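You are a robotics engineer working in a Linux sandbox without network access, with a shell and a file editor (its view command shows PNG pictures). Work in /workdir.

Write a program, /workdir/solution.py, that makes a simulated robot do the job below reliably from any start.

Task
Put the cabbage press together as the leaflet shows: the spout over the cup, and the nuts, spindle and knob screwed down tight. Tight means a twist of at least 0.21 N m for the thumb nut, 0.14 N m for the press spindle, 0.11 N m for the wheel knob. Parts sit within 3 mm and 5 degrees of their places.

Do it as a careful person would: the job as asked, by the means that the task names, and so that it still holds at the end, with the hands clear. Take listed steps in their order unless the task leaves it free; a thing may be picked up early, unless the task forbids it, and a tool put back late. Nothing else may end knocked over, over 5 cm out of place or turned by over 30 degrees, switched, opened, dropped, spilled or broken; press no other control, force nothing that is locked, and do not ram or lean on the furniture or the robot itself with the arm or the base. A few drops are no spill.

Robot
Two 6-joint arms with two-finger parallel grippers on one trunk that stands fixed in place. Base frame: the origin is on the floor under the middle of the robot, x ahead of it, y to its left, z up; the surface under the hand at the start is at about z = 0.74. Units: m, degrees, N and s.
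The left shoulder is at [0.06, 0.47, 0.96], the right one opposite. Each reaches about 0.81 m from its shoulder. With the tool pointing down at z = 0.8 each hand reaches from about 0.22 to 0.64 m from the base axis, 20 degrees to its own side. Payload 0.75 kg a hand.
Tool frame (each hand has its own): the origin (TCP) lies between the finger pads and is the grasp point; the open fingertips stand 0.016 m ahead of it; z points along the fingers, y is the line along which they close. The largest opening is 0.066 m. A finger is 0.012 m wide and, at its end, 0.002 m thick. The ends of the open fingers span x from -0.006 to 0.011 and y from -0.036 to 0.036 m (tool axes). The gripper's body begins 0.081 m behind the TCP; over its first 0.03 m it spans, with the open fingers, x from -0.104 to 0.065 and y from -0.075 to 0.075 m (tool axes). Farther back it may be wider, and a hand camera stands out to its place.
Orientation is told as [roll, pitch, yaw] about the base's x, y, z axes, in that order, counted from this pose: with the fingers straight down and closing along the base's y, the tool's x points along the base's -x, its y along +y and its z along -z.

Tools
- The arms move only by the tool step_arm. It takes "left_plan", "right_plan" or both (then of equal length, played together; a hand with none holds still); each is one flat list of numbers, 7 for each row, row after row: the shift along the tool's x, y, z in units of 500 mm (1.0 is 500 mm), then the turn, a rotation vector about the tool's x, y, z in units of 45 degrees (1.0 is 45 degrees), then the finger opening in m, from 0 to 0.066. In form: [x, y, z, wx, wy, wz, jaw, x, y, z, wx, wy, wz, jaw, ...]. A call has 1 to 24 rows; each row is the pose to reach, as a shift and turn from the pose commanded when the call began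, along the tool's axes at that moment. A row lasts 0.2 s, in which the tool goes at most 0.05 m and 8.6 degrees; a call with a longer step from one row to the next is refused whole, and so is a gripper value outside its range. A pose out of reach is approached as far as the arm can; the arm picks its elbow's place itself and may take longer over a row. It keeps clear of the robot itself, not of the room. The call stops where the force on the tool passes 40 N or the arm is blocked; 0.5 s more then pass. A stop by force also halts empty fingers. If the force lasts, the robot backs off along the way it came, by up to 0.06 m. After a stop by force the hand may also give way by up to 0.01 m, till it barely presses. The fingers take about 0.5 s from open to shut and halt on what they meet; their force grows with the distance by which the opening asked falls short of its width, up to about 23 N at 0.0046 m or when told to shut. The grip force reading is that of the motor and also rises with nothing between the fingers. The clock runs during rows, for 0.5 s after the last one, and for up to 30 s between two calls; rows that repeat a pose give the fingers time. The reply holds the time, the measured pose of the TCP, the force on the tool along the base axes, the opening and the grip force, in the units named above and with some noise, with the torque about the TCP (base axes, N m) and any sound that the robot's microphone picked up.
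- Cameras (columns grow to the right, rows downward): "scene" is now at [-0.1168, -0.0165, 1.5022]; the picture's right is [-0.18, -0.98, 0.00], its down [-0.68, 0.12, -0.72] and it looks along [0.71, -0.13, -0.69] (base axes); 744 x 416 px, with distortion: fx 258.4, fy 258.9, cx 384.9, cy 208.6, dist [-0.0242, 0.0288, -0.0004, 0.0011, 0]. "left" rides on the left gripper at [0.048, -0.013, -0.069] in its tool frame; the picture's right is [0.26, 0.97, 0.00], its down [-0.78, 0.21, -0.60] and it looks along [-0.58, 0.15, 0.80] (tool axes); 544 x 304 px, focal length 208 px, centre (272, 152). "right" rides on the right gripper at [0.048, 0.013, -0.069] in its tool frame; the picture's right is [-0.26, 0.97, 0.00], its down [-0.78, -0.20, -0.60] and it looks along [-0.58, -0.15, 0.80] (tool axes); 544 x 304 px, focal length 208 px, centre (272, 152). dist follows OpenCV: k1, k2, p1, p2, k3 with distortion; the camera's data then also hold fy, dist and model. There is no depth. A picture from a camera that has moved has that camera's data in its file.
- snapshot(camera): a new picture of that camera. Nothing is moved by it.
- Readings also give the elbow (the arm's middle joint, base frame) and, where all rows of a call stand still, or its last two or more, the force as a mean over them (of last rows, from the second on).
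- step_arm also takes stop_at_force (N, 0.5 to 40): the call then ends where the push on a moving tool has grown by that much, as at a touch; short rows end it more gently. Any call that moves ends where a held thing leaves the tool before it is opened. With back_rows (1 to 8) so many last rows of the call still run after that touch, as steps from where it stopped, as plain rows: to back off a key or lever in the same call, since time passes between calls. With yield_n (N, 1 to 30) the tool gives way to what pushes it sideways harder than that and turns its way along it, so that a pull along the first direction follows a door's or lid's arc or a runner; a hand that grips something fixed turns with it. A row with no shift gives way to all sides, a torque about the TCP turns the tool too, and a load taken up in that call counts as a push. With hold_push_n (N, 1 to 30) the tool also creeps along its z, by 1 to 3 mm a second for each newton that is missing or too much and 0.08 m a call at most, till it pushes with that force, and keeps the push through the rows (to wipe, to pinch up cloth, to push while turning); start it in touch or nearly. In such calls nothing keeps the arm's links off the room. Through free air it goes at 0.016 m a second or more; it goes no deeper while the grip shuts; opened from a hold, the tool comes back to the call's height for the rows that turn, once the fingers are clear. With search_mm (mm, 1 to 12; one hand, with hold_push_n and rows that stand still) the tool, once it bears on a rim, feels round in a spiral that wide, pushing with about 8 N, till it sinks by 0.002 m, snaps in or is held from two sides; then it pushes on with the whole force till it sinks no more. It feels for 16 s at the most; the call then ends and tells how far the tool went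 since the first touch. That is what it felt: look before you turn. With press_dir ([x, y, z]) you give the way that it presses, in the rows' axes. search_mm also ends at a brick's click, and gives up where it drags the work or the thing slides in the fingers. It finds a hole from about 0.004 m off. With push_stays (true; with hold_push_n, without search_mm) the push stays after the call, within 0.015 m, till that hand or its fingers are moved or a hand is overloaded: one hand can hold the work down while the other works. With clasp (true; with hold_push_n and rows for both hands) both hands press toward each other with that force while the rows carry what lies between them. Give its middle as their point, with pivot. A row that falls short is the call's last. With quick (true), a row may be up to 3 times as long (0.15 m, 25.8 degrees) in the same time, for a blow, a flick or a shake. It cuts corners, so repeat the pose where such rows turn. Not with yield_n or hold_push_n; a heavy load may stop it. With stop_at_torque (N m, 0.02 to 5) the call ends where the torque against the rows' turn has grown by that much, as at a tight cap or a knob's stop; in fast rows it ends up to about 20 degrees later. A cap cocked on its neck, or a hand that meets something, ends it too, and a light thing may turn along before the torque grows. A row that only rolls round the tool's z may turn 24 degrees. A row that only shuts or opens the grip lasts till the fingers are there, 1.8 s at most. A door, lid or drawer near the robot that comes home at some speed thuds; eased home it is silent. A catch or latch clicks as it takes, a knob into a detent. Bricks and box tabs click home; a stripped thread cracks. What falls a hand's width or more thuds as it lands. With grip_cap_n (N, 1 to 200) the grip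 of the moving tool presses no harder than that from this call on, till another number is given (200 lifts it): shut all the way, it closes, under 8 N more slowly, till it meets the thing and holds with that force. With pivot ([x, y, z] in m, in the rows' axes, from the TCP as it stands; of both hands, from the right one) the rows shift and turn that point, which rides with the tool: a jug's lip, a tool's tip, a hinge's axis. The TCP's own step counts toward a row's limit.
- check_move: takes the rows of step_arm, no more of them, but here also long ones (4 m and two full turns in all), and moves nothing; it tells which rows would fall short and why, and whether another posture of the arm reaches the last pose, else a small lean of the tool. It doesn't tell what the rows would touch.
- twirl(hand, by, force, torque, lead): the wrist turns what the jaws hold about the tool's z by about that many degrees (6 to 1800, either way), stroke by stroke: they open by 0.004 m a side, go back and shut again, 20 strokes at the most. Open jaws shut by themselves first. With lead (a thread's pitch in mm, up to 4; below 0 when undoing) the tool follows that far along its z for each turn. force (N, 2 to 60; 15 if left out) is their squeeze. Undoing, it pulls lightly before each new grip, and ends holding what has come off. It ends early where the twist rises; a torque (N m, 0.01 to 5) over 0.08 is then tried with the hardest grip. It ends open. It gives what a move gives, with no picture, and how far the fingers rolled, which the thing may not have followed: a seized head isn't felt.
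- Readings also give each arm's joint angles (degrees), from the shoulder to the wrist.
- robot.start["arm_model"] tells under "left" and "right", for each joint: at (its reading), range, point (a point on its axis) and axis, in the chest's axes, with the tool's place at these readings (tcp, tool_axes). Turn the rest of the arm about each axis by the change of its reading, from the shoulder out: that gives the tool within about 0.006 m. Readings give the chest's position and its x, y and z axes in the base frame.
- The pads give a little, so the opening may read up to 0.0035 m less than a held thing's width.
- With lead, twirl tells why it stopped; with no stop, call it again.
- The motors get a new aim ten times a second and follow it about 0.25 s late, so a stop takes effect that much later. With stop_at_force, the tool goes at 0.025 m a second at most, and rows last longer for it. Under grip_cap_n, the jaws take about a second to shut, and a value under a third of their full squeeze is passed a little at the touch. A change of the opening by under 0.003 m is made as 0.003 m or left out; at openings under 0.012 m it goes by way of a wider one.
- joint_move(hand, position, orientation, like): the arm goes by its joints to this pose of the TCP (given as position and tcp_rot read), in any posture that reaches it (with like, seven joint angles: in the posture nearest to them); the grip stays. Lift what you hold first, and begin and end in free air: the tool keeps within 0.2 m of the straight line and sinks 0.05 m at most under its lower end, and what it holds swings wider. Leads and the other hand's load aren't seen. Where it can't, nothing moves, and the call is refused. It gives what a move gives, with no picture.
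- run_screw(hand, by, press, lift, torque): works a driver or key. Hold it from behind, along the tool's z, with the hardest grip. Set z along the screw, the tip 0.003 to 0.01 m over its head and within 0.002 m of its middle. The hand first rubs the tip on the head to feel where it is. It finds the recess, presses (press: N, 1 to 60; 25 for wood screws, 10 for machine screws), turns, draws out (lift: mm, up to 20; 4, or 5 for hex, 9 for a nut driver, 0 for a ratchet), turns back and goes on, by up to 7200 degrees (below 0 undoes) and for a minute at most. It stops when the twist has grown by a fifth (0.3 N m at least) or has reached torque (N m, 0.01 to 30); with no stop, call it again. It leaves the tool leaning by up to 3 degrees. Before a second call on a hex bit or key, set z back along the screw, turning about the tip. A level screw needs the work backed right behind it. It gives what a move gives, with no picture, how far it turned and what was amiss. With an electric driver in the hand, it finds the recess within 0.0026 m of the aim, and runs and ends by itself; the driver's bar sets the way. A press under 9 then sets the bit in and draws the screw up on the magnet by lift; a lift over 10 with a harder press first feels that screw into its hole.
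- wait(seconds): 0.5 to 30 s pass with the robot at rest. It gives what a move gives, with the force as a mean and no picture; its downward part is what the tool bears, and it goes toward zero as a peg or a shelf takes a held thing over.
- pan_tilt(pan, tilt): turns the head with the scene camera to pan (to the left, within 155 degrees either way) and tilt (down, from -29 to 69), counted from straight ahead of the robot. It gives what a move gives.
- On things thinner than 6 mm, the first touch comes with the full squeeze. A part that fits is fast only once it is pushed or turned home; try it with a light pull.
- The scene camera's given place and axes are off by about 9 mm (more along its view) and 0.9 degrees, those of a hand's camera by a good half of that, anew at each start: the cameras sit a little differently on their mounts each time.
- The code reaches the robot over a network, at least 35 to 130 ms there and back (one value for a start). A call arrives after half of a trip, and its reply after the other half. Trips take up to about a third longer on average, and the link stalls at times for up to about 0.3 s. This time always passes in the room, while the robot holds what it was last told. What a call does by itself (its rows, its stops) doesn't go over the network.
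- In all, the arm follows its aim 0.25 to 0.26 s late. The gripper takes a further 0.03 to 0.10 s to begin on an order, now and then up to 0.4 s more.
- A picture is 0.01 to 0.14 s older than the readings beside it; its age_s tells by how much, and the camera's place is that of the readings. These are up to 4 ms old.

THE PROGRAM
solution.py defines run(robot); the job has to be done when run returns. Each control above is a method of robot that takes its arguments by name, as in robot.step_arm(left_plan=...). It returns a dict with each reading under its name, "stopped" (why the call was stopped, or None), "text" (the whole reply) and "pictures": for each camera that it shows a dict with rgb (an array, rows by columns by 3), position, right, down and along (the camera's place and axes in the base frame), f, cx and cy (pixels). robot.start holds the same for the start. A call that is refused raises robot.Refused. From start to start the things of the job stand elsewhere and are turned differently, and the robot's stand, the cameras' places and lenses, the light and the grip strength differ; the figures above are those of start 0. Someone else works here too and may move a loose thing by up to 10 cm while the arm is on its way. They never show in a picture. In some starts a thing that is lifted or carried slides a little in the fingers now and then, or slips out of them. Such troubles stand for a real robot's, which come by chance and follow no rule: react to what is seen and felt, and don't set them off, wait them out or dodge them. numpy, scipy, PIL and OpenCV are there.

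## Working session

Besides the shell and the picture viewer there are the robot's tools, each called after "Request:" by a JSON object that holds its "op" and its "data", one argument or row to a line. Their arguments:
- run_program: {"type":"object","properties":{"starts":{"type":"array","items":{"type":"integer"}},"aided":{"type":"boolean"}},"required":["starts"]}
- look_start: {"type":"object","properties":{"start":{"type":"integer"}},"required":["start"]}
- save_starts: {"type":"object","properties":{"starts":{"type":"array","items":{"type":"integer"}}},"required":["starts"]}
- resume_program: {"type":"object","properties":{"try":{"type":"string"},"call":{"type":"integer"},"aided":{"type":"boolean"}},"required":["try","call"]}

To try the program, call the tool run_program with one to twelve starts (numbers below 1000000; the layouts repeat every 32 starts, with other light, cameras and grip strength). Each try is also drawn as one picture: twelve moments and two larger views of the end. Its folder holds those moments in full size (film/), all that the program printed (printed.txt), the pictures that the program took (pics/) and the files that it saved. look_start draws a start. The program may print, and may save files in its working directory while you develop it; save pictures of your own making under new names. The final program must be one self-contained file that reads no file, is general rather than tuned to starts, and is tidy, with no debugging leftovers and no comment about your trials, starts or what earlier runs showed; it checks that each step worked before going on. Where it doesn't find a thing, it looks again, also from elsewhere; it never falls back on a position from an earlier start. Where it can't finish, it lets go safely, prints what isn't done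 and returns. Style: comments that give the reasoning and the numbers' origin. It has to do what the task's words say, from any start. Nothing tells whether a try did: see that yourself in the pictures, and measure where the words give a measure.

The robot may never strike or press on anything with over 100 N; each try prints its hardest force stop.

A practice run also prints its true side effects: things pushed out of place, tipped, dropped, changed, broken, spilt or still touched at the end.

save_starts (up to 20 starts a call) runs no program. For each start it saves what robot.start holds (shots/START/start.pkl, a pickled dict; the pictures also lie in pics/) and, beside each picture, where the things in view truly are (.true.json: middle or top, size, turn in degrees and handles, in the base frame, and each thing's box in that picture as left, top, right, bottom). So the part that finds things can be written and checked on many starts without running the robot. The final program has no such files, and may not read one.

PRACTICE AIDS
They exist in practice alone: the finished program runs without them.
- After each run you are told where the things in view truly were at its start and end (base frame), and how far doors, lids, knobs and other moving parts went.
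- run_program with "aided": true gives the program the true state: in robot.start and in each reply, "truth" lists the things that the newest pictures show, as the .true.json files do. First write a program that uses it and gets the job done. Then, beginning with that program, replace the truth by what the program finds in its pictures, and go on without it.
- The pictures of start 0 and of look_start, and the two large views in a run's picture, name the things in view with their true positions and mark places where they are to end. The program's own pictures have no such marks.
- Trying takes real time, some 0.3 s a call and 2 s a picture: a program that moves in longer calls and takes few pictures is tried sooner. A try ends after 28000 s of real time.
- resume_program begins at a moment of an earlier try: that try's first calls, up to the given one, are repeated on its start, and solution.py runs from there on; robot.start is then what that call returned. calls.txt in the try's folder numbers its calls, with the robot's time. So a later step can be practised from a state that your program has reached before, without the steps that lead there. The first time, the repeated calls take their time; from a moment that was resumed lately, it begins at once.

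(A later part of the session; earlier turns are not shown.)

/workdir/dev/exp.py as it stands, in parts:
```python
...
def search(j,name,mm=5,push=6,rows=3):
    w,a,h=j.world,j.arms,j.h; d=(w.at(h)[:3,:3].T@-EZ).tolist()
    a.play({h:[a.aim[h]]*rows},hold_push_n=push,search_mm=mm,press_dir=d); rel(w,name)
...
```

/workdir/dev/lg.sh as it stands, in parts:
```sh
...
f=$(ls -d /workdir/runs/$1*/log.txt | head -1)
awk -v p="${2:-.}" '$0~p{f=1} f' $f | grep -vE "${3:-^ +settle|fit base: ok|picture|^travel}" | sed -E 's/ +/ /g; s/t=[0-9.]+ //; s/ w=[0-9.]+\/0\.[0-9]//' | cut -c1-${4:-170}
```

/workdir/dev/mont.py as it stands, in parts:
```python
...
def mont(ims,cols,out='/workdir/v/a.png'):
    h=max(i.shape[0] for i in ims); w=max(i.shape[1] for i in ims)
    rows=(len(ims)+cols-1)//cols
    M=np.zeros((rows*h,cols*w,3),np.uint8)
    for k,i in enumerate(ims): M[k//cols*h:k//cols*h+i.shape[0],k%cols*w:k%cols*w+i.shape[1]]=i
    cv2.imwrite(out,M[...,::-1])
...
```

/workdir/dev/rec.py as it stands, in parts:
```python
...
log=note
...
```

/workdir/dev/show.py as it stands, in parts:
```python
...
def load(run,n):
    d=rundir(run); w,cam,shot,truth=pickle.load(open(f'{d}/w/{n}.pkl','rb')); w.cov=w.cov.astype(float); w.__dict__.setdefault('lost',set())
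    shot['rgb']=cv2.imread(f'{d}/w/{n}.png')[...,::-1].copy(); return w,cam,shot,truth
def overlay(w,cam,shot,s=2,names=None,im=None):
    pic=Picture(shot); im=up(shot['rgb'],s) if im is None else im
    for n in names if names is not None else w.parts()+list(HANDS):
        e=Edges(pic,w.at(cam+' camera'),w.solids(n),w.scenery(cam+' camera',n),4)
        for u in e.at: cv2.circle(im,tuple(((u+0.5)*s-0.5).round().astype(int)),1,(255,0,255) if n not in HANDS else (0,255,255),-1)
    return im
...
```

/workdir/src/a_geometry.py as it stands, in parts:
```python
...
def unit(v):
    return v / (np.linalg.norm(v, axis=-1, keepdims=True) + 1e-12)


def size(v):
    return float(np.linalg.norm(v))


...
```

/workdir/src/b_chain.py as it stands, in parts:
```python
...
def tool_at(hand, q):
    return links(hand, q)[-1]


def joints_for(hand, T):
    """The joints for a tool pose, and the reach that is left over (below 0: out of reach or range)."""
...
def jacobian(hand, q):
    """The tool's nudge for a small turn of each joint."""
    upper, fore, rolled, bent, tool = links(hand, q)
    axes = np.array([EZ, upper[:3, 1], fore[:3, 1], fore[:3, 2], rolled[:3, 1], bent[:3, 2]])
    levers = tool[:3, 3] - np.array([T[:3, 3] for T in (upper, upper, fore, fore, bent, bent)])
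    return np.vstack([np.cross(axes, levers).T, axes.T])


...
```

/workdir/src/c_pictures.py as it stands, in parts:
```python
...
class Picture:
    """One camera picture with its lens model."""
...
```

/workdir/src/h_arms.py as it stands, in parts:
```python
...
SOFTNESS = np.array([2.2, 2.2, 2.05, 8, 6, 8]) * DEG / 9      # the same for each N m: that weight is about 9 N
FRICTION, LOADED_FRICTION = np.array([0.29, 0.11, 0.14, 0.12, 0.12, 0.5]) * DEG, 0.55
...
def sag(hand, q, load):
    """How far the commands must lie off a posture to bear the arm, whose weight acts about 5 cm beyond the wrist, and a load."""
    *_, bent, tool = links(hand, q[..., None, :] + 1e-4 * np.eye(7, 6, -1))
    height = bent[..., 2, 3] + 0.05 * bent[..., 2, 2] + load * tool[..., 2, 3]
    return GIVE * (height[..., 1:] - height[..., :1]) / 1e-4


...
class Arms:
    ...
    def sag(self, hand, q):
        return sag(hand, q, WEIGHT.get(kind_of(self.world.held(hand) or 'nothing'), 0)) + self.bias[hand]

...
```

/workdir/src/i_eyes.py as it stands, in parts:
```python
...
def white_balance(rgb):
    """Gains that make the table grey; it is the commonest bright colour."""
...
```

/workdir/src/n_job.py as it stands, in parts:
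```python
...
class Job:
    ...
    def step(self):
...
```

```bash
cd /workdir/dev; python3 - <<'E'
import sys; sys.argv=['x']
from show import *
ims=[]
for r,n in (('129',266),('129',268),('130',368),('130',622),('130',204),('134',292)):
    try: w,cam,shot,t=load('055_start'+r,n)
    except Exception as e: print(e); continue
    im=overlay(w,cam,shot,1.4); cv2.putText(im,f'{r} {n} {cam}',(4,16),0,.55,(255,255,0),2); ims.append(im)
    print(r,n,[(x['name'],x['centre']) for x in t if 'nut' in x['name'] or r=='129' and 'sleeve' in x['name']])
mont(ims,2)
E
grep -nE "fit sleeve left: (ok|NO)|prove sleeve" ../runs/055_start129/log.txt | head -30 | sed -E 's/ +/ /g'
```

```text
129 266 [('column sleeve', [0.581, -0.162, 0.812]), ('column sleeve', [0.467, -0.112, 0.814]), ('thumb nut', [0.261, -0.038, 0.747]), ('thumb nut', [0.327, -0.053, 0.747])]
129 268 [('column sleeve', [0.581, -0.162, 0.812]), ('column sleeve', [0.467, -0.112, 0.814]), ('thumb nut', [0.261, -0.038, 0.747]), ('thumb nut', [0.327, -0.053, 0.747])]
130 368 [('thumb nut', [0.396, -0.146, 0.747]), ('thumb nut', [0.402, 0.244, 0.747])]
130 622 [('thumb nut', [0.359, 0.103, 0.898]), ('thumb nut', [0.357, -0.067, 0.898])]
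130 204 [('thumb nut', [0.396, -0.146, 0.747]), ('thumb nut', [0.402, 0.244, 0.747])]
[Errno 2] No such file or directory: '/workdir/runs/055_start134/w/292.pkl'
71: prove sleeve left: q=0.57 d=0.57 c=0.52 n=61 [ 0.57 -0.214 0.74 ] 0
72: prove sleeve right: q=0.75 d=0.75 c=0.35 n=74 [ 0.565 -0.215 0.751] -107
300: fit sleeve left: NO q=0.07 n=32 sur=0 step=[-0.3 -0.1 0. 0. -0. 0. ]
1124: fit sleeve left: ok q=0.43 n=78 sur=7 step=[-2.5 -0.5 -0.3 0. -0.1 0.3]
1129: fit sleeve left: NO q=0.19 n=84 sur=1 step=[-0.3 0. -0.1 0. -0.1 0. ]
1130: fit sleeve left: ok q=0.54 n=99 sur=20 step=[-3.4 20.9 0.8 -0.2 0.1 0.1]
1135: fit sleeve left: ok q=0.54 n=90 sur=4 step=[-0.8 -0.2 -0.2 0.1 -0.2 -0.2]
1189: prove sleeve left: q=0.87 d=0.87 c=0.91 n=74 [0.648 0.028 0.75 ] 89
1190: prove sleeve left: q=0.85 d=0.85 c=0.92 n=71 [0.647 0.006 0.75 ] -19
1191: prove sleeve left: q=0.28 d=0.28 c=0.88 n=71 [0.67 0.012 0.75 ] 34
1370: fit sleeve left: ok q=0.45 n=26 sur=0 step=[-0. 0. -0. -0. 0. 0.]
1405: fit sleeve left: ok q=0.45 n=26 sur=0 step=[ 0. 0. -0. -0. 0. 0.]
1440: fit sleeve left: ok q=0.43 n=26 sur=0 step=[-0. 0. -0. -0. 0. 0.]
```

View /workdir/v/a.png

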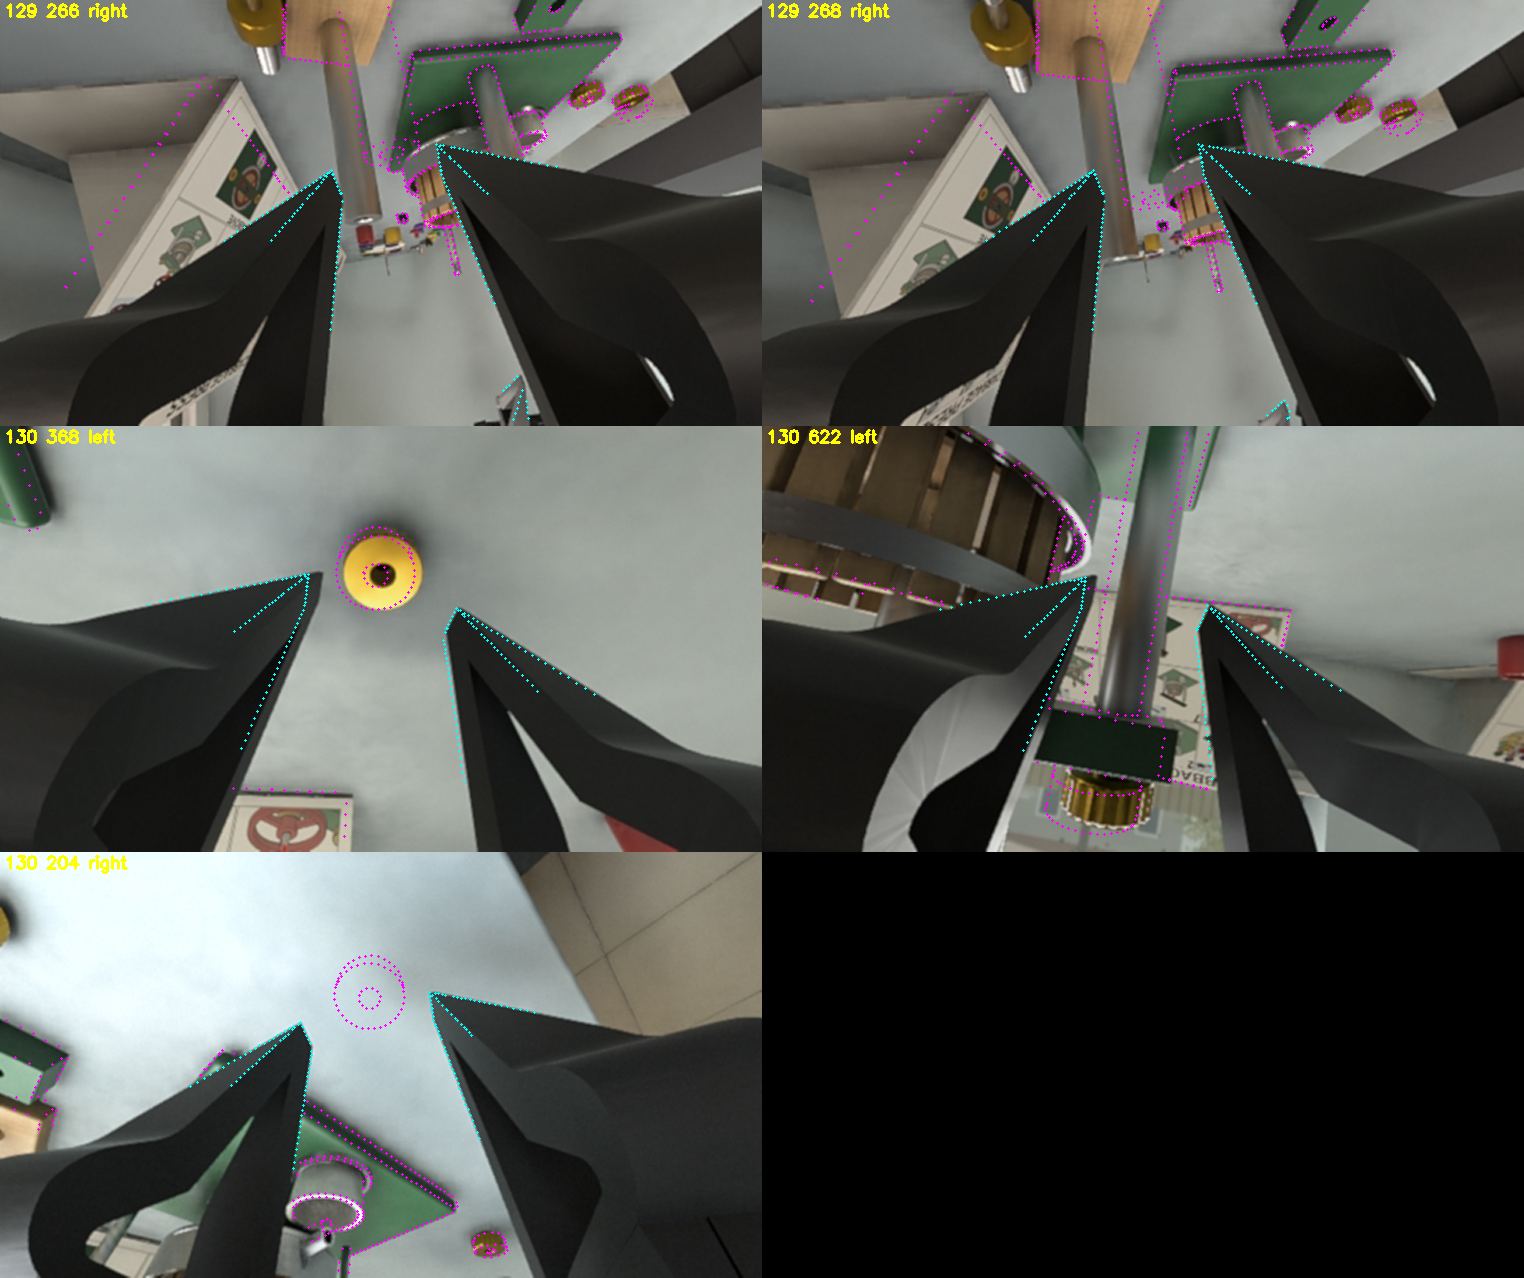

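```bash
cd /workdir; f(){ sed -n "$2p" runs/055_start$1/log.txt | grep -vE "${3:-TRUTH (blue|red|purple|yellow)}" | sed -E 's/ +/ /g; s/t=[0-9.]+ //; s/(settle [a-z]+ \[[^]]*\] [0-9.]+).*/\1/' | cut -c1-${4:-150}; }; f 130 1838,1881 "fit (cup|pan|bas|plu|sle|beam)|picture|ROLL"; echo; f 134 1004,1325 "fit|picture|#|settle|travel"; echo;  f 128 977,1373 "fit|picture|#|settle|travel" | head -40
```

```text
 fit nut left: NO q=0.15 n=132 sur=0 step=[-0. -0.1 0. 0. 0. -0. ]
 LEFT nut left 3.8
 TRUTH thumb nut [0.359, 0.103, 0.9] yaw 47.0 tilt 0 [0.893, 0.908] 
 TRUTH thumb nut [0.402, 0.244, 0.747] yaw 146.0 tilt 0 [0.74, 0.755] 
 settle left [-0.7 0.3 -0.4] 0.5
 #468 L n=1 p=[360. 96.9 913.8] F=[-2.4, 0.0, 2.0] w=27.6/32.9 
 #469 L n=15 p=[362.1 98.7 912.1] F=[-5.1, 4.0, 1.0] w=27.4/33.0 {'stop_at_torque': 0.05} 
 #470 L n=1 p=[362.3 98.9 912.1] F=[0.8, 0.1, -0.4] w=46.4/0.1 
 #471 L n=15 p=[361. 99.4 912.6] F=[4.5, -6.3, -2.0] w=46.4/0.1 
 fit nut left: NO q=0.34 n=131 sur=30 step=[-2.5 -0.3 0.9 -0.2 -0.8 0.6]
 LEFT nut left 2.7
 TRUTH thumb nut [0.359, 0.103, 0.899] yaw 90.0 tilt 0 [0.892, 0.907] 
 TRUTH thumb nut [0.402, 0.244, 0.747] yaw 146.0 tilt 0 [0.74, 0.755] 
 settle left [ 0.9 -0.5 -0.1] 0.8
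 #473 L n=1 p=[359.5 98.6 912.3] F=[2.9, -6.8, -0.2] w=28.1/33.0 
 #474 L n=15 p=[361.1 100. 911.6] F=[-0.5, 0.8, -0.4] w=27.6/32.8 {'stop_at_torque': 0.05} STOP stopped in row 15 (left hand): the torque grew by the 
 #475 L n=1 p=[361.8 99.6 911.5] F=[-0.9, -0.1, 0.6] w=27.2/32.8 
 #476 L n=1 p=[361.7 99.2 911.4] F=[3.4, -5.3, 0.8] w=27.0/32.9 
 #477 L n=1 p=[360.8 99.1 911.8] F=[-0.4, 0.0, 0.3] w=27.0/33.5 
 #478 L n=1 p=[361. 99.4 911.7] F=[3.3, -3.9, 1.6] w=46.0/0.0 
 #479 joint_move L n=0 p=[360.5 100. 911.7] F=[-1.0, 1.3, -1.2] w=46.0/0.0 {'position': [0.365, 0.101, 0.918], 'like': [50.8, 28.2, 0.0, 79.3, -0.8, 7
 #480 L n=15 p=[359.8 96.1 911.5] F=[-2.6, 2.6, 1.1] w=46.0/0.1 
 fit nut left: ok q=0.51 n=124 sur=49 step=[-3.4 -0.3 -0.3 -0.2 -0.9 0.8]
 LEFT nut left 1.8
 TRUTH thumb nut [0.359, 0.103, 0.898] yaw 154.0 tilt 0 [0.891, 0.906] 
 TRUTH thumb nut [0.402, 0.244, 0.747] yaw 146.0 tilt 0 [0.74, 0.755] 
 settle left [-0.4 2.9 -0.2] 1.5
 #482 L n=1 p=[361.8 99.8 911.1] F=[8.9, -11.1, -1.2] w=46.0/0.0 
 settle left [ 0.3 -0.7 0.5] 0.5
 #483 L n=1 p=[360.8 99.8 910.5] F=[7.0, -7.8, 0.4] w=36.7/32.5 
TROUBLE the grip on the nut left is 37 mm wide

ACTION put beam ('right', np.float64(0.4), array([ 0.453, -0.005, 0.875]), 'tilt', 20) t 438.6
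 in hand [ 0.9 -0.8 -0.9 -0.1 0.5 -0.1]
 AT beam [-0.3 3.2 63.8] lean [-0.3 -0.4]
 TRUTH cross beam [0.453, -0.031, 0.947] yaw -96.0 tilt 1 [0.937, 0.956] 
 AT beam [-1.3 -1.5 41.7] lean [0.4 0.1]
 TRUTH cross beam [0.453, -0.035, 0.925] yaw -96.0 tilt 0 [0.917, 0.933] 
 DOWN beam [ 1.9 0.4 30.2] wanted 28.0
 DOWN beam [ 3.3 0.6 25.7] wanted 28.0
 AT beam [ 3. 0.3 25.5] lean [0.8 3.1]
 TRUTH cross beam [0.457, -0.032, 0.911] yaw -96.0 tilt 4 [0.895, 0.926] 
 AT beam [ 5.4 2.4 38.3] lean [-0.2 2.6]
 TRUTH cross beam [0.459, -0.03, 0.923] yaw -96.0 tilt 3 [0.909, 0.937] 
 AT beam [ 5.5 2.4 38.5] lean [-0.2 2.6]
 TRUTH cross beam [0.459, -0.03, 0.924] yaw -96.0 tilt 3 [0.91, 0.938] 
 DOWN beam [ 0.5 -0.8 25. ] wanted 28.0
 AT beam [-0.3 -6.6 24.6] lean [1. 3.8]
 TRUTH cross beam [0.454, -0.033, 0.91] yaw -97.0 tilt 5 [0.894, 0.927] 
 AT beam [-0.6 -6.5 31.2] lean [0.7 4. ]
 TRUTH cross beam [0.454, -0.033, 0.917] yaw -96.0 tilt 4 [0.901, 0.933] 
 AT beam [-0.5 -6.4 31.6] lean [0.6 4. ]
 TRUTH cross beam [0.454, -0.033, 0.918] yaw -96.0 tilt 4 [0.902, 0.934] 
 DOWN beam [-1.3 -1.6 23.4] wanted 28.0
 AT beam [ -3.8 -23.8 25.8] lean [1.5 5.5]
 TRUTH cross beam [0.453, -0.028, 0.909] yaw -95.0 tilt 6 [0.891, 0.928] 
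 AT beam [ -5.7 -24.4 28.9] lean [1.7 5.6]
 TRUTH cross beam [0.452, -0.029, 0.912] yaw -95.0 tilt 6 [0.894, 0.931] 
 AT beam [ -5.6 -24.4 29.1] lean [1.7 5.5]
 TRUTH cross beam [0.452, -0.029, 0.913] yaw -95.0 tilt 6 [0.895, 0.931] 
 DOWN beam [15. 0.4 31. ] wanted 28.0
 DOWN beam [13.8 2.9 28.8] wanted 28.0
 AT beam [13.3 -2.3 34.5] lean [ 3.5 12.2]
 TRUTH cross beam [0.47, -0.006, 0.918] yaw -100.0 tilt 13 [0.886, 0.949] 
TROUBLE the beam does not go in

ACTION put beam ('right', np.float64(0.1), array([ 0.403, -0.019, 0.875]), 'tilt', 10) t 414.1
 in hand [-0.7 0.2 -0.5 -0.6 -0.4 -0. ]
 AT beam [ 0.3 -0.9 55.6] lean [-0.5 0.5]
 TRUTH cross beam [0.404, -0.019, 0.938] yaw -93.0 tilt 1 [0.929, 0.948] 
 AT beam [ 0.2 -0.9 43.9] lean [ 0.3 -0.4]
 TRUTH cross beam [0.404, -0.019, 0.926] yaw -93.0 tilt 0 [0.917, 0.934] 
 DOWN beam [ 0.6 0.1 22.9] wanted 28.0
 AT beam [ 0.7 -0.3 23.1] lean [0.4 0.6]
 TRUTH cross beam [0.405, -0.018, 0.906] yaw -93.0 tilt 1 [0.897, 0.915] 
 DOWN beam [ 0.9 1.5 16.1] wanted 12.3
 DOWN beam [ 1. 1.5 16.1] wanted 12.3
 DOWN beam [ 0.8 1.5 16. ] wanted 12.3
 AT beam [ 0.7 1.1 16.2] lean [1.4 0. ]
 TRUTH cross beam [0.404, -0.017, 0.899] yaw -93.0 tilt 1 [0.891, 0.907] 
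 DOWN beam [ 0.9 1.3 16.3] wanted 12.5
 DOWN beam [ 1. 1.2 16.3] wanted 12.5
 DOWN beam [ 0.8 1.2 16.1] wanted 12.5
 AT beam [ 0.8 1.2 16.2] lean [1.2 0. ]
 TRUTH cross beam [0.405, -0.016, 0.899] yaw -93.0 tilt 1 [0.891, 0.907] 
 DOWN beam [ 1. 1.4 16.3] wanted 12.5
 DOWN beam [ 1. 1.3 16.3] wanted 12.5
 DOWN beam [ 1. 1.3 16.2] wanted 12.5
 AT beam [ 0.8 1.1 16.2] lean [0.8 0.1]
 TRUTH cross beam [0.405, -0.016, 0.899] yaw -93.0 tilt 0 [0.891, 0.907] 
 DOWN beam [ 0.9 1.3 16.3] wanted 12.4
 DOWN beam [ 0.9 1.2 16.2] wanted 12.4
 DOWN beam [ 0.9 1.2 16.1] wanted 12.4
 AT beam [ 0.7 0.9 16.2] lean [0.9 0.1]
 TRUTH cross beam [0.405, -0.016, 0.899] yaw -93.0 tilt 1 [0.891, 0.907] 
 DOWN beam [ 0.8 1. 16.3] wanted 12.5
 DOWN beam [ 0.8 1.1 16.3] wanted 12.5
 DOWN beam [ 0.8 1. 16.2] wanted 12.5
 AT beam [ 0.6 0.9 16.3] lean [1. 0.1]
 TRUTH cross beam [0.405, -0.016, 0.899] yaw -93.0 tilt 1 [0.891, 0.907] 
 DOWN beam [ 0.8 1. 16.3] wanted 12.5
 DOWN beam [ 0.7 1. 16.3] wanted 12.5
 DOWN beam [ 0.7 1.1 16.2] wanted 12.5
 AT beam [ 0.6 1. 16.4] lean [1.3 0. ]
 TRUTH cross beam [0.405, -0.016, 0.899] yaw -93.0 tilt 1 [0.891, 0.907] 
 DOWN beam [ 0.8 1.2 16.5] wanted 12.7
```

```bash
cd /workdir; f(){ sed -n "$2p" runs/055_start$1/log.txt | grep -vE "${3:-TRUTH (blue|red|purple|yellow)}" | sed -E 's/ +/ /g; s/t=[0-9.]+ //; s/(settle [a-z]+ \[[^]]*\] [0-9.]+).*/\1/' | cut -c1-${4:-150}; }; f 130 1770,1880 "TRUTH|ROLL|#[0-9]+ t|settle|out of sight|fit (cup|pan|bask|plu|sle)" | tail -32;  f 128 977,1373 "fit|picture|#|settle|travel" | tail -7; cd dev; python3 show.py 055_start130 472 481
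```

```text
 fit nut left: NO q=0.12 n=128 sur=0 step=[-0.2 -0.1 0.1 0. -0. 0. ]
 LEFT nut left 6.4
 #450 picture left
 fit base: ok q=0.56 n=53 sur=3 step=[-1.2 0.2 0.4 0. 0.2 0.2]
 fit beam: NO q=0.04 n=46 sur=0 step=[-0. 0. 0. 0. -0. 0.]
 fit nut left: ok q=0.44 n=135 sur=53 step=[-3.6 -0.7 1.7 -0.3 -0.9 0.2]
 LEFT nut left 7.0
 #457 picture left
 fit base: ok q=0.64 n=50 sur=1 step=[-0.5 -0.4 0.1 -0. 0.3 0.1]
 fit beam: NO q=0.04 n=46 sur=0 step=[ 0.1 0.1 0.1 0. 0. -0. ]
 fit nut left: NO q=0.18 n=130 sur=1 step=[-0.5 -0.1 0.2 0. -0.1 0.1]
 LEFT nut left 5.9
 #462 picture left
 fit base: ok q=0.59 n=53 sur=4 step=[-1.2 0.6 0.2 0.2 0.3 0.2]
 fit beam: NO q=0.06 n=46 sur=1 step=[ 0.3 0. 0.2 -0. 0. -0.1]
 fit nut left: NO q=0.13 n=133 sur=0 step=[ 0.1 -0.1 0.1 -0. 0.1 -0.1]
 LEFT nut left 4.8
 #467 picture left
 fit base: ok q=0.57 n=52 sur=1 step=[-0.5 0.2 -0. 0.1 0.4 0.1]
 fit beam: NO q=0.04 n=46 sur=0 step=[ 0.1 0. 0.1 0. 0. -0. ]
 fit nut left: NO q=0.15 n=132 sur=0 step=[-0. -0.1 0. 0. 0. -0. ]
 LEFT nut left 3.8
 #472 picture left
 fit base: ok q=0.54 n=58 sur=2 step=[-0.9 -0.1 0.2 0. 0.4 0.1]
 fit beam: NO q=0.06 n=46 sur=0 step=[ 0.1 0. 0.1 0. 0. -0. ]
 fit nut left: NO q=0.34 n=131 sur=30 step=[-2.5 -0.3 0.9 -0.2 -0.8 0.6]
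 LEFT nut left 2.7
 #481 picture left
 fit base: ok q=0.54 n=59 sur=2 step=[-0.8 0.1 0.2 0. 0.4 0.2]
 fit beam: NO q=0.07 n=45 sur=0 step=[ 0. -0. 0. 0. -0. 0.1]
 fit nut left: ok q=0.51 n=124 sur=49 step=[-3.4 -0.3 -0.3 -0.2 -0.9 0.8]
 LEFT nut left 1.8
 DOWN beam [ 0.7 1.2 16.3] wanted 12.5
 AT beam [0.3 0.8 9.2] lean [1.9 0.5]
 TRUTH cross beam [0.404, -0.017, 0.892] yaw -93.0 tilt 2 [0.882, 0.901] 
 DOWN beam [-0.3 0.8 0.3] wanted 0.0
 AT beam [-0.1 0.9 0.4] lean [ 2.4 -0. ]
 TRUTH cross beam [0.404, -0.017, 0.883] yaw -93.0 tilt 2 [0.875, 0.892] 
 SEATED? beam [ 0.3 0.7 -0.5] 0.4 0.1
```

View /workdir/v/a.png

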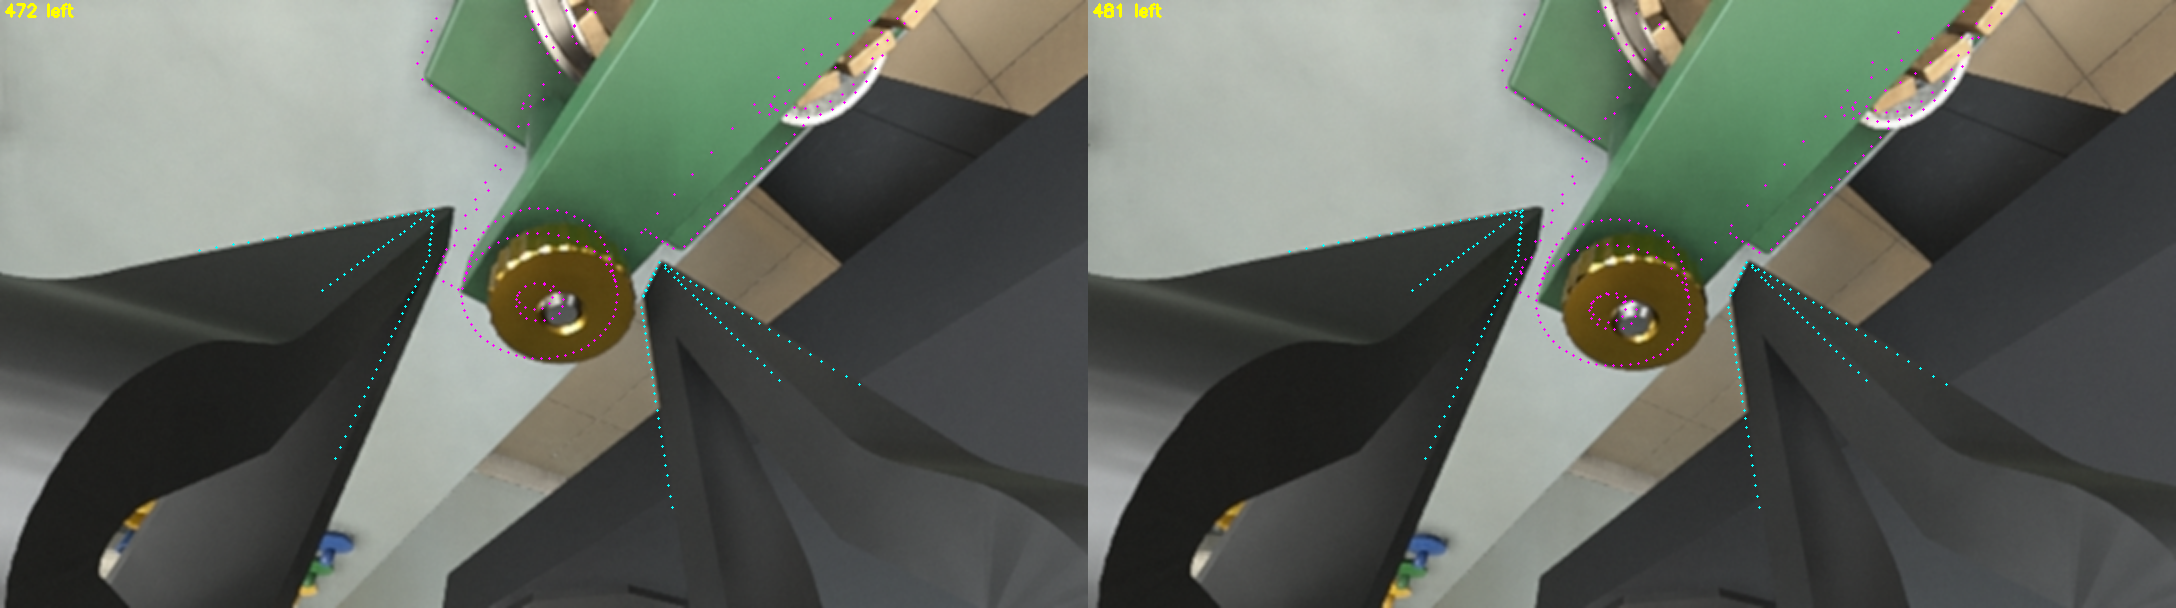

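```bash
cd /workdir; for s in 128 129 130 131 134 135; do echo == $s; grep -E "fit (left|right):" runs/055_start$s/log.txt | sed -E 's/ +/ /g; s/fit //' | awk '{printf "%s;", $0} END{print ""}' | sed -E 's/ step=//g; s/ n=[0-9]+//g; s/(left|right): ok //g'; done; sed -n '1,45p' runs/055_start130/log.txt | grep -E "fit|prove" | sed -E 's/ +/ /g' | head -20
```

```text
== 128
 q=0.81 sur=2[-0.4 2.3 -4.5 -0.1 0.3 0.1]; q=0.82 sur=0[ 0. -0. -0.1 -0. 0.1 -0. ]; q=0.95 sur=0[-0. 0. -0. 0. 0. -0.]; q=0.85 sur=5[-1.8 0.6 -0.1 -0.4 -0.6 1. ]; q=0.83 sur=1[-0.1 0.1 0. -0.1 -0.3 0.1]; q=0.84 sur=0[-0. 0. 0. 0.1 -0.2 0. ];
== 129
 q=0.75 sur=5[ 2. -5. 4. -0.1 -0.1 0.8]; q=0.75 sur=0[ 0. -0.1 -0.1 0. -0.1 0.1]; q=0.75 sur=0[ 0. -0. -0. -0. -0.2 0.1]; q=0.73 sur=2[ 0.9 2.6 1. -0.4 -0.3 0.1]; q=0.75 sur=1[-0.1 -0. 0.1 -0.1 -0.2 -0. ]; q=0.75 sur=0[-0. -0. 0. -0.1 -0. 0.1];
== 130
 q=0.67 sur=6[-2.1 -2.6 7. -0.2 0. 0.5]; q=0.64 sur=0[ 0. 0. 0.1 -0.1 0. 0.1]; q=0.58 sur=1[-0.2 0. 0.2 0. 0.1 0.1]; q=0.83 sur=4[ 2.1 -4.5 0.1 -0.4 0.1 -0.7]; q=0.87 sur=1[-0. 0.1 -0. -0. 0. -0.3]; q=0.87 sur=0[-0. -0. 0. -0. 0. -0.1];
== 131
 q=0.89 sur=6[-8. -1. -3.7 -0.4 0.1 -0.1]; q=0.79 sur=1[ 0. 0. -0. 0. 0.2 -0.2]; q=0.89 sur=0[-0. 0. 0. 0.1 -0. 0. ]; q=0.91 sur=3[-2.6 0.9 -5. 0.2 -0.2 0. ]; q=0.83 sur=0[-0. 0. -0. 0. -0. 0.]; q=0.83 sur=0[-0. -0. 0. -0.1 0. 0. ];
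== 134
 q=0.86 sur=4[ 3.2 -1.7 -1.8 0.1 -0.8 -0.4]; q=0.79 sur=0[-0. 0. -0. -0. -0.1 -0.1]; q=0.85 sur=0[ 0. -0. -0. 0.1 -0. -0. ]; q=0.80 sur=6[ 5.6 3.3 -5.6 0.2 0.1 0.1]; q=0.92 sur=0[ 0.1 0. -0. -0. -0.1 -0. ]; q=0.89 sur=0[ 0. 0. -0. 0. -0.1 -0.1];
== 135
 q=0.78 sur=10[-6.9 8.1 0.6 -0.2 0.1 0.2]; q=0.81 sur=2[ 0.1 0.2 0. -0.2 0.4 -0.2]; q=0.82 sur=0[-0. -0. 0. 0.1 0. 0.1]; q=0.79 sur=4[-2.2 6. -0.3 0.2 -0.5 -0.1]; q=0.80 sur=1[ 0.1 0.1 -0. 0.1 0. 0.1]; q=0.76 sur=0[ 0. -0. 0. -0.1 -0.1 -0. ];
 prove base: q=0.77 d=0.77 c=0.43 n=197 [0.513 0.049 0.749] -1
 prove base: q=0.77 d=0.77 c=0.43 n=195 [0.513 0.049 0.75 ] -1
 prove leaflet: q=0.77 d=0.77 c=0.69 n=236 [0.643 0.047 0.741] 8
 prove leaflet: q=0.75 d=0.75 c=0.70 n=236 [0.639 0.045 0.743] 9
 prove leaflet: q=0.58 d=0.58 c=0.57 n=232 [0.658 0.054 0.75 ] 6
 fit base: ok q=0.86 n=338 sur=6 step=[-3.6 23.1 3.5 2. -0.8 0.3]
 fit left: ok q=0.67 n=182 sur=6 step=[-2.1 -2.6 7. -0.2 0. 0.5]
 fit base: ok q=0.90 n=381 sur=6 step=[ 4.5 -1.9 2.1 -0.5 -1.1 0.1]
 fit left: ok q=0.64 n=182 sur=0 step=[ 0. 0. 0.1 -0.1 0. 0.1]
 fit base: ok q=0.84 n=338 sur=14 step=[-1.1 5.9 -1.6 0.1 0.2 0.5]
 fit left: ok q=0.58 n=181 sur=1 step=[-0.2 0. 0.2 0. 0.1 0.1]
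 fit base: ok q=0.57 n=344 sur=6 step=[ 0.4 2.1 -1. 0.6 -0. 0. ]
 fit base: ok q=0.86 n=350 sur=5 step=[ 1.2 -1.4 1.6 -0.3 -0.3 -0.1]
 fit base: ok q=0.84 n=385 sur=2 step=[ 9.6 6.6 2.6 -0.9 -1.8 0.9]
 fit right: ok q=0.83 n=173 sur=4 step=[ 2.1 -4.5 0.1 -0.4 0.1 -0.7]
```

```bash
cd /workdir/dev; export OMP_NUM_THREADS=1 OPENBLAS_NUM_THREADS=1; cat > fing2.py <<'E'
from show import *
import re
for d in sorted(glob.glob(f'/workdir/runs/{sys.argv[1]}_start*')):
    run=d.split('/')[-1]; seen={}
    for l in open(d+'/log.txt'):
        m=re.search(r'#(\d+) picture (left|right)',l)
        if m: p=m[1],m[2]
        if re.search(r'fit (left|right):',l): seen.setdefault(p[1],[]).append(p[0])
        if 'SURVEYED' in l: break
    for h,ns in seen.items():
        w0=load(run,ns[0])[0]; o=''
        for n in ns[:2]:
            w,cam,shot,_=load(run,n); w.poses[h+' camera']=w0.poses[h+' camera']; w.cov=np.pad(w0.cov,(0,len(w.cov)-len(w0.cov))); pic=Picture(shot,white_balance(shot['rgb'])); R=[]
            for k in range(8):
                f=Fit(w,h+' camera',pic,h).run(); R.append((round(f.quality,2),*(w.at(h)[:3,:3].T@f.step[:3]*1000).round(0).astype(int).tolist()))
            R.sort(reverse=True); o+=f'  {R[0]} {R[3]} {R[-2]} {R[-1]} |'
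        print(run[-3:],h[0],o)
E
time python3 fing2.py 055
```

```text
128 l   (0.81, -1, 1, 8) (0.81, -1, 1, 8) (0.71, 1, -2, 1) (0.71, 1, -2, 1) |  (0.82, -1, 1, 8) (0.71, 1, -2, 1) (0.71, 1, -2, 1) (0.71, 1, -2, 1) |
128 r   (0.86, 4, 3, -3) (0.86, 4, 3, -3) (0.85, 4, 3, -3) (0.85, 4, 3, -3) |  (0.82, 4, 3, -3) (0.82, 4, 3, -3) (0.69, 6, 7, -10) (0.69, 6, 7, -10) |
129 l   (0.75, -1, -4, -10) (0.51, -5, 1, -1) (0.51, -5, 1, -1) (0.5, -5, 0, -1) |  (0.75, -1, -4, -10) (0.75, -1, -4, -10) (0.75, -1, -4, -10) (0.75, -1, -4, -10) |
129 r   (0.73, 0, 2, -5) (0.73, 0, 2, -5) (0.73, 0, 2, -5) (0.72, 0, 2, -5) |  (0.75, 0, 2, -5) (0.75, 0, 2, -5) (0.66, 3, 6, -13) (0.66, 3, 6, -13) |
130 l   (0.76, -1, 1, -4) (0.67, 2, -2, -11) (0.67, 2, -2, -11) (0.67, 2, -2, -11) |  (0.82, -1, 2, -4) (0.81, -1, 2, -4) (0.81, -1, 2, -4) (0.81, -1, 2, -4) |
130 r   (0.82, 0, -4, 1) (0.82, 0, -4, 1) (0.82, 0, -4, 1) (0.82, 0, -4, 1) |  (0.84, 0, -4, 1) (0.83, 0, -4, 1) (0.83, 0, -4, 1) (0.83, 0, -4, 1) |
131 l   (0.89, -3, -6, 4) (0.89, -3, -6, 4) (0.89, -3, -6, 4) (0.89, -3, -6, 4) |  (0.79, -3, -6, 4) (0.79, -3, -6, 4) (0.79, -3, -6, 4) (0.79, -3, -6, 4) |
131 r   (0.89, 3, 5, 5) (0.89, 3, 5, 5) (0.89, 3, 5, 5) (0.89, 3, 5, 5) |  (0.83, 3, 5, 5) (0.83, 3, 5, 5) (0.83, 3, 5, 5) (0.83, 3, 5, 5) |
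134 l   (0.86, -4, 1, 4) (0.86, -4, 1, 4) (0.86, -4, 1, 4) (0.86, -4, 1, 4) |  (0.8, -4, 1, 4) (0.8, -4, 1, 4) (0.79, -4, 1, 4) (0.79, -4, 1, 4) |
134 r   (0.8, -7, -1, 13) (0.8, -7, -1, 13) (0.8, -7, -1, 13) (0.8, -7, -1, 13) |  (0.94, -7, -1, 13) (0.94, -7, -1, 13) (0.94, -7, -1, 13) (0.93, -7, -1, 13) |
135 l   (0.68, 6, -4, -4) (0.67, 6, -4, -4) (0.67, 6, -4, -4) (0.67, 6, -4, -4) |  (0.82, 3, -1, 4) (0.82, 3, -1, 4) (0.82, 3, -1, 4) (0.82, 3, -1, 4) |
135 r   (0.79, -1, 4, 0) (0.79, -1, 4, 0) (0.79, -1, 4, 0) (0.79, -1, 4, 0) |  (0.8, -1, 4, 0) (0.8, -1, 4, 0) (0.8, -1, 4, 0) (0.8, -1, 4, 0) |
real	0m58.201s
user	0m56.377s
sys	0m1.744s
```

```bash
cd /workdir/dev; export OMP_NUM_THREADS=1 OPENBLAS_NUM_THREADS=1; cat > haul.py <<'E'
import sys,glob,re; sys.path[:0]=['/workdir/dev','/workdir/src']
from rec import *
from h_arms import *
for d in sorted(glob.glob(f'/workdir/runs/{sys.argv[1]}_start*')):
    f=open(d+'/lag.pkl','rb'); L=[]
    while True:
        try: L.append(pickle.load(f))
        except EOFError: break
    built={}; k=0
    for l in open(d+'/log.txt'):
        if l.startswith('ACTION put'): k=l.split()[2]
        m=re.match(r' +#(\d+) t=',l)
        if m: built[int(m[1])]=k
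    for a,b in zip(L,L[1:]):
        n,hs,q,held,stop,F,aim=b
        if len(hs)<2 or stop: continue
        mv={h:(tool_at(h,q[h])-tool_at(h,a[2][h]))[:3,3] for h in hs}
        if min(size(m) for m in mv.values())<.012: continue
        fs={}
        for h in hs:
            J=jacobian(h,q[h])[:3]; g=sag(h,q[h],0); lead=joints_for(h,aim[h])[0]-q[h]-g; s=np.tanh((q[h]-a[2][h])/(.3*DEG)); x=np.zeros(3)
            for _ in range(60):
                e=SOFTNESS*(x@J); r=lead-e-s*(FRICTION+LOADED_FRICTION*abs(g+e)); x+=.5*np.linalg.solve(J.T[:3],r[:3]/SOFTNESS[:3])
            fs[h]=x
        print(d[-3:],n,built[n][:6].ljust(6),'way',unit(sum(mv.values()))[:2].round(1),'L',fs['left'].round(0),'R',fs['right'].round(0),'sum',sum(fs.values()).round(0),'read',(-np.add(*F.values())).round(0))
E
python3 haul.py 055
```

```text
128 113 cup    way [-1.  -0.2] L [-13.   1.   2.] R [-9. -6.  2.] sum [-23.  -5.   4.] read [-33.  -2.   0.]
128 114 cup    way [-1.  -0.2] L [-15.   0.   3.] R [-10.  -6.   2.] sum [-25.  -6.   5.] read [-31.  -2.   1.]
128 602 nut    way [ 0. -1.] L [-16. -10.   7.] R [  1. -19.   3.] sum [-15. -28.  10.] read [ -6. -37.  -2.]
128 662 nut    way [ 1.  -0.1] L [ 8. 13.  9.] R [ 8. -4.  7.] sum [16.  9. 16.] read [43. -2. -8.]
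129 217 plunge way [-0.6 -0.8] L [-13.  -8.   6.] R [ -9. -19.   4.] sum [-23. -27.  11.] read [-11. -30.  -3.]
129 309 sleeve way [-1. -0.] L [-18.   4.   3.] R [-19. -11.   5.] sum [-37.  -6.   8.] read [-36.   0.   6.]
129 325 sleeve way [-0.6  0.8] L [-10.  18.   4.] R [-14.   7.   3.] sum [-23.  25.   7.] read [-19.  29.  -2.]
130 221 plunge way [-1.  -0.3] L [-14.   2.   4.] R [-13. -12.   4.] sum [-27. -10.   8.] read [-31. -10.   3.]
130 222 plunge way [-0.9 -0.4] L [-15.  -2.   3.] R [-14. -11.   4.] sum [-29. -13.   7.] read [-30. -13.   1.]
130 646 nut    way [ 0. -1.] L [ -4. -13.  -2.] R [ -4. -18.   6.] sum [ -8. -31.   4.] read [  2. -41.  -4.]
131 191 plunge way [-0.9 -0.4] L [-20.   0.   5.] R [-10. -14.   2.] sum [-30. -14.   7.] read [-38.  -7.   1.]
131 192 plunge way [-0.9 -0.4] L [-23.   0.   5.] R [-10. -13.   4.] sum [-33. -13.   9.] read [-33.  -6.   2.]
131 525 nut    way [ 0.2 -1. ] L [-12.  -9.   7.] R [ -1. -24.   4.] sum [-13. -33.  11.] read [  3. -41.  -1.]
134 203 plunge way [-0.9 -0.4] L [-17.  -5.   1.] R [-10. -25.   4.] sum [-26. -30.   6.] read [-36. -13.   0.]
134 204 plunge way [-0.9 -0.5] L [-17.  -6.   1.] R [-11. -14.   4.] sum [-28. -19.   5.] read [-36. -13.   0.]
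134 556 nut    way [ 0. -1.] L [-15.  -7.   7.] R [  3. -25.   1.] sum [-12. -32.   8.] read [  2. -42.  -0.]
135 315 beam   way [-0.7 -0.7] L [-16. -15.   1.] R [-10. -20.   3.] sum [-26. -35.   4.] read [-26. -23.   8.]
```

```bash
cd /workdir/dev; export OMP_NUM_THREADS=1 OPENBLAS_NUM_THREADS=1; cat > haul2.py <<'E'
import sys,glob,re; sys.path[:0]=['/workdir/dev','/workdir/src']
from rec import *
from h_arms import *
X,Y,G=[],[],[]
for d in sorted(glob.glob(f'/workdir/runs/05[45]_start*')):
    f=open(d+'/lag.pkl','rb'); L=[]
    while True:
        try: L.append(pickle.load(f))
        except EOFError: break
    for a,b in zip(L,L[1:]):
        n,hs,q,held,stop,F,aim=b
        if len(hs)<2 or stop: continue
        for h in hs:
            J=jacobian(h,q[h])[:3]; X.append(-np.array(F[h])@J); G.append(sag(h,q[h],0)/DEG); Y.append((joints_for(h,aim[h])[0]-q[h])/DEG)
X,Y,G=map(np.array,(X,Y,G))
for j in range(6):
    A=np.c_[X[:,j],G[:,j]+1e-9,np.ones(len(X))]; c=np.linalg.lstsq(A,Y[:,j],rcond=None)[0]; print(j,c.round(3),'model',round(SOFTNESS[j]/DEG,3),'res',(Y[:,j]-A@c).std().round(2),'of',Y[:,j].std().round(2))
E
python3 haul2.py
```

```text
0 [ 0.623 -0.    -0.068] model 0.244 res 0.5 of 2.44
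1 [-0.027  0.253 -0.702] model 0.244 res 0.41 of 0.41
2 [ 0.209  0.502 -0.18 ] model 0.228 res 0.25 of 0.88
3 [ 0.447  0.518 -0.048] model 0.889 res 0.41 of 0.56
4 [ 0.321 -0.739  0.206] model 0.667 res 0.36 of 0.79
5 [-0.     0.     0.093] model 0.889 res 0.51 of 0.51
```

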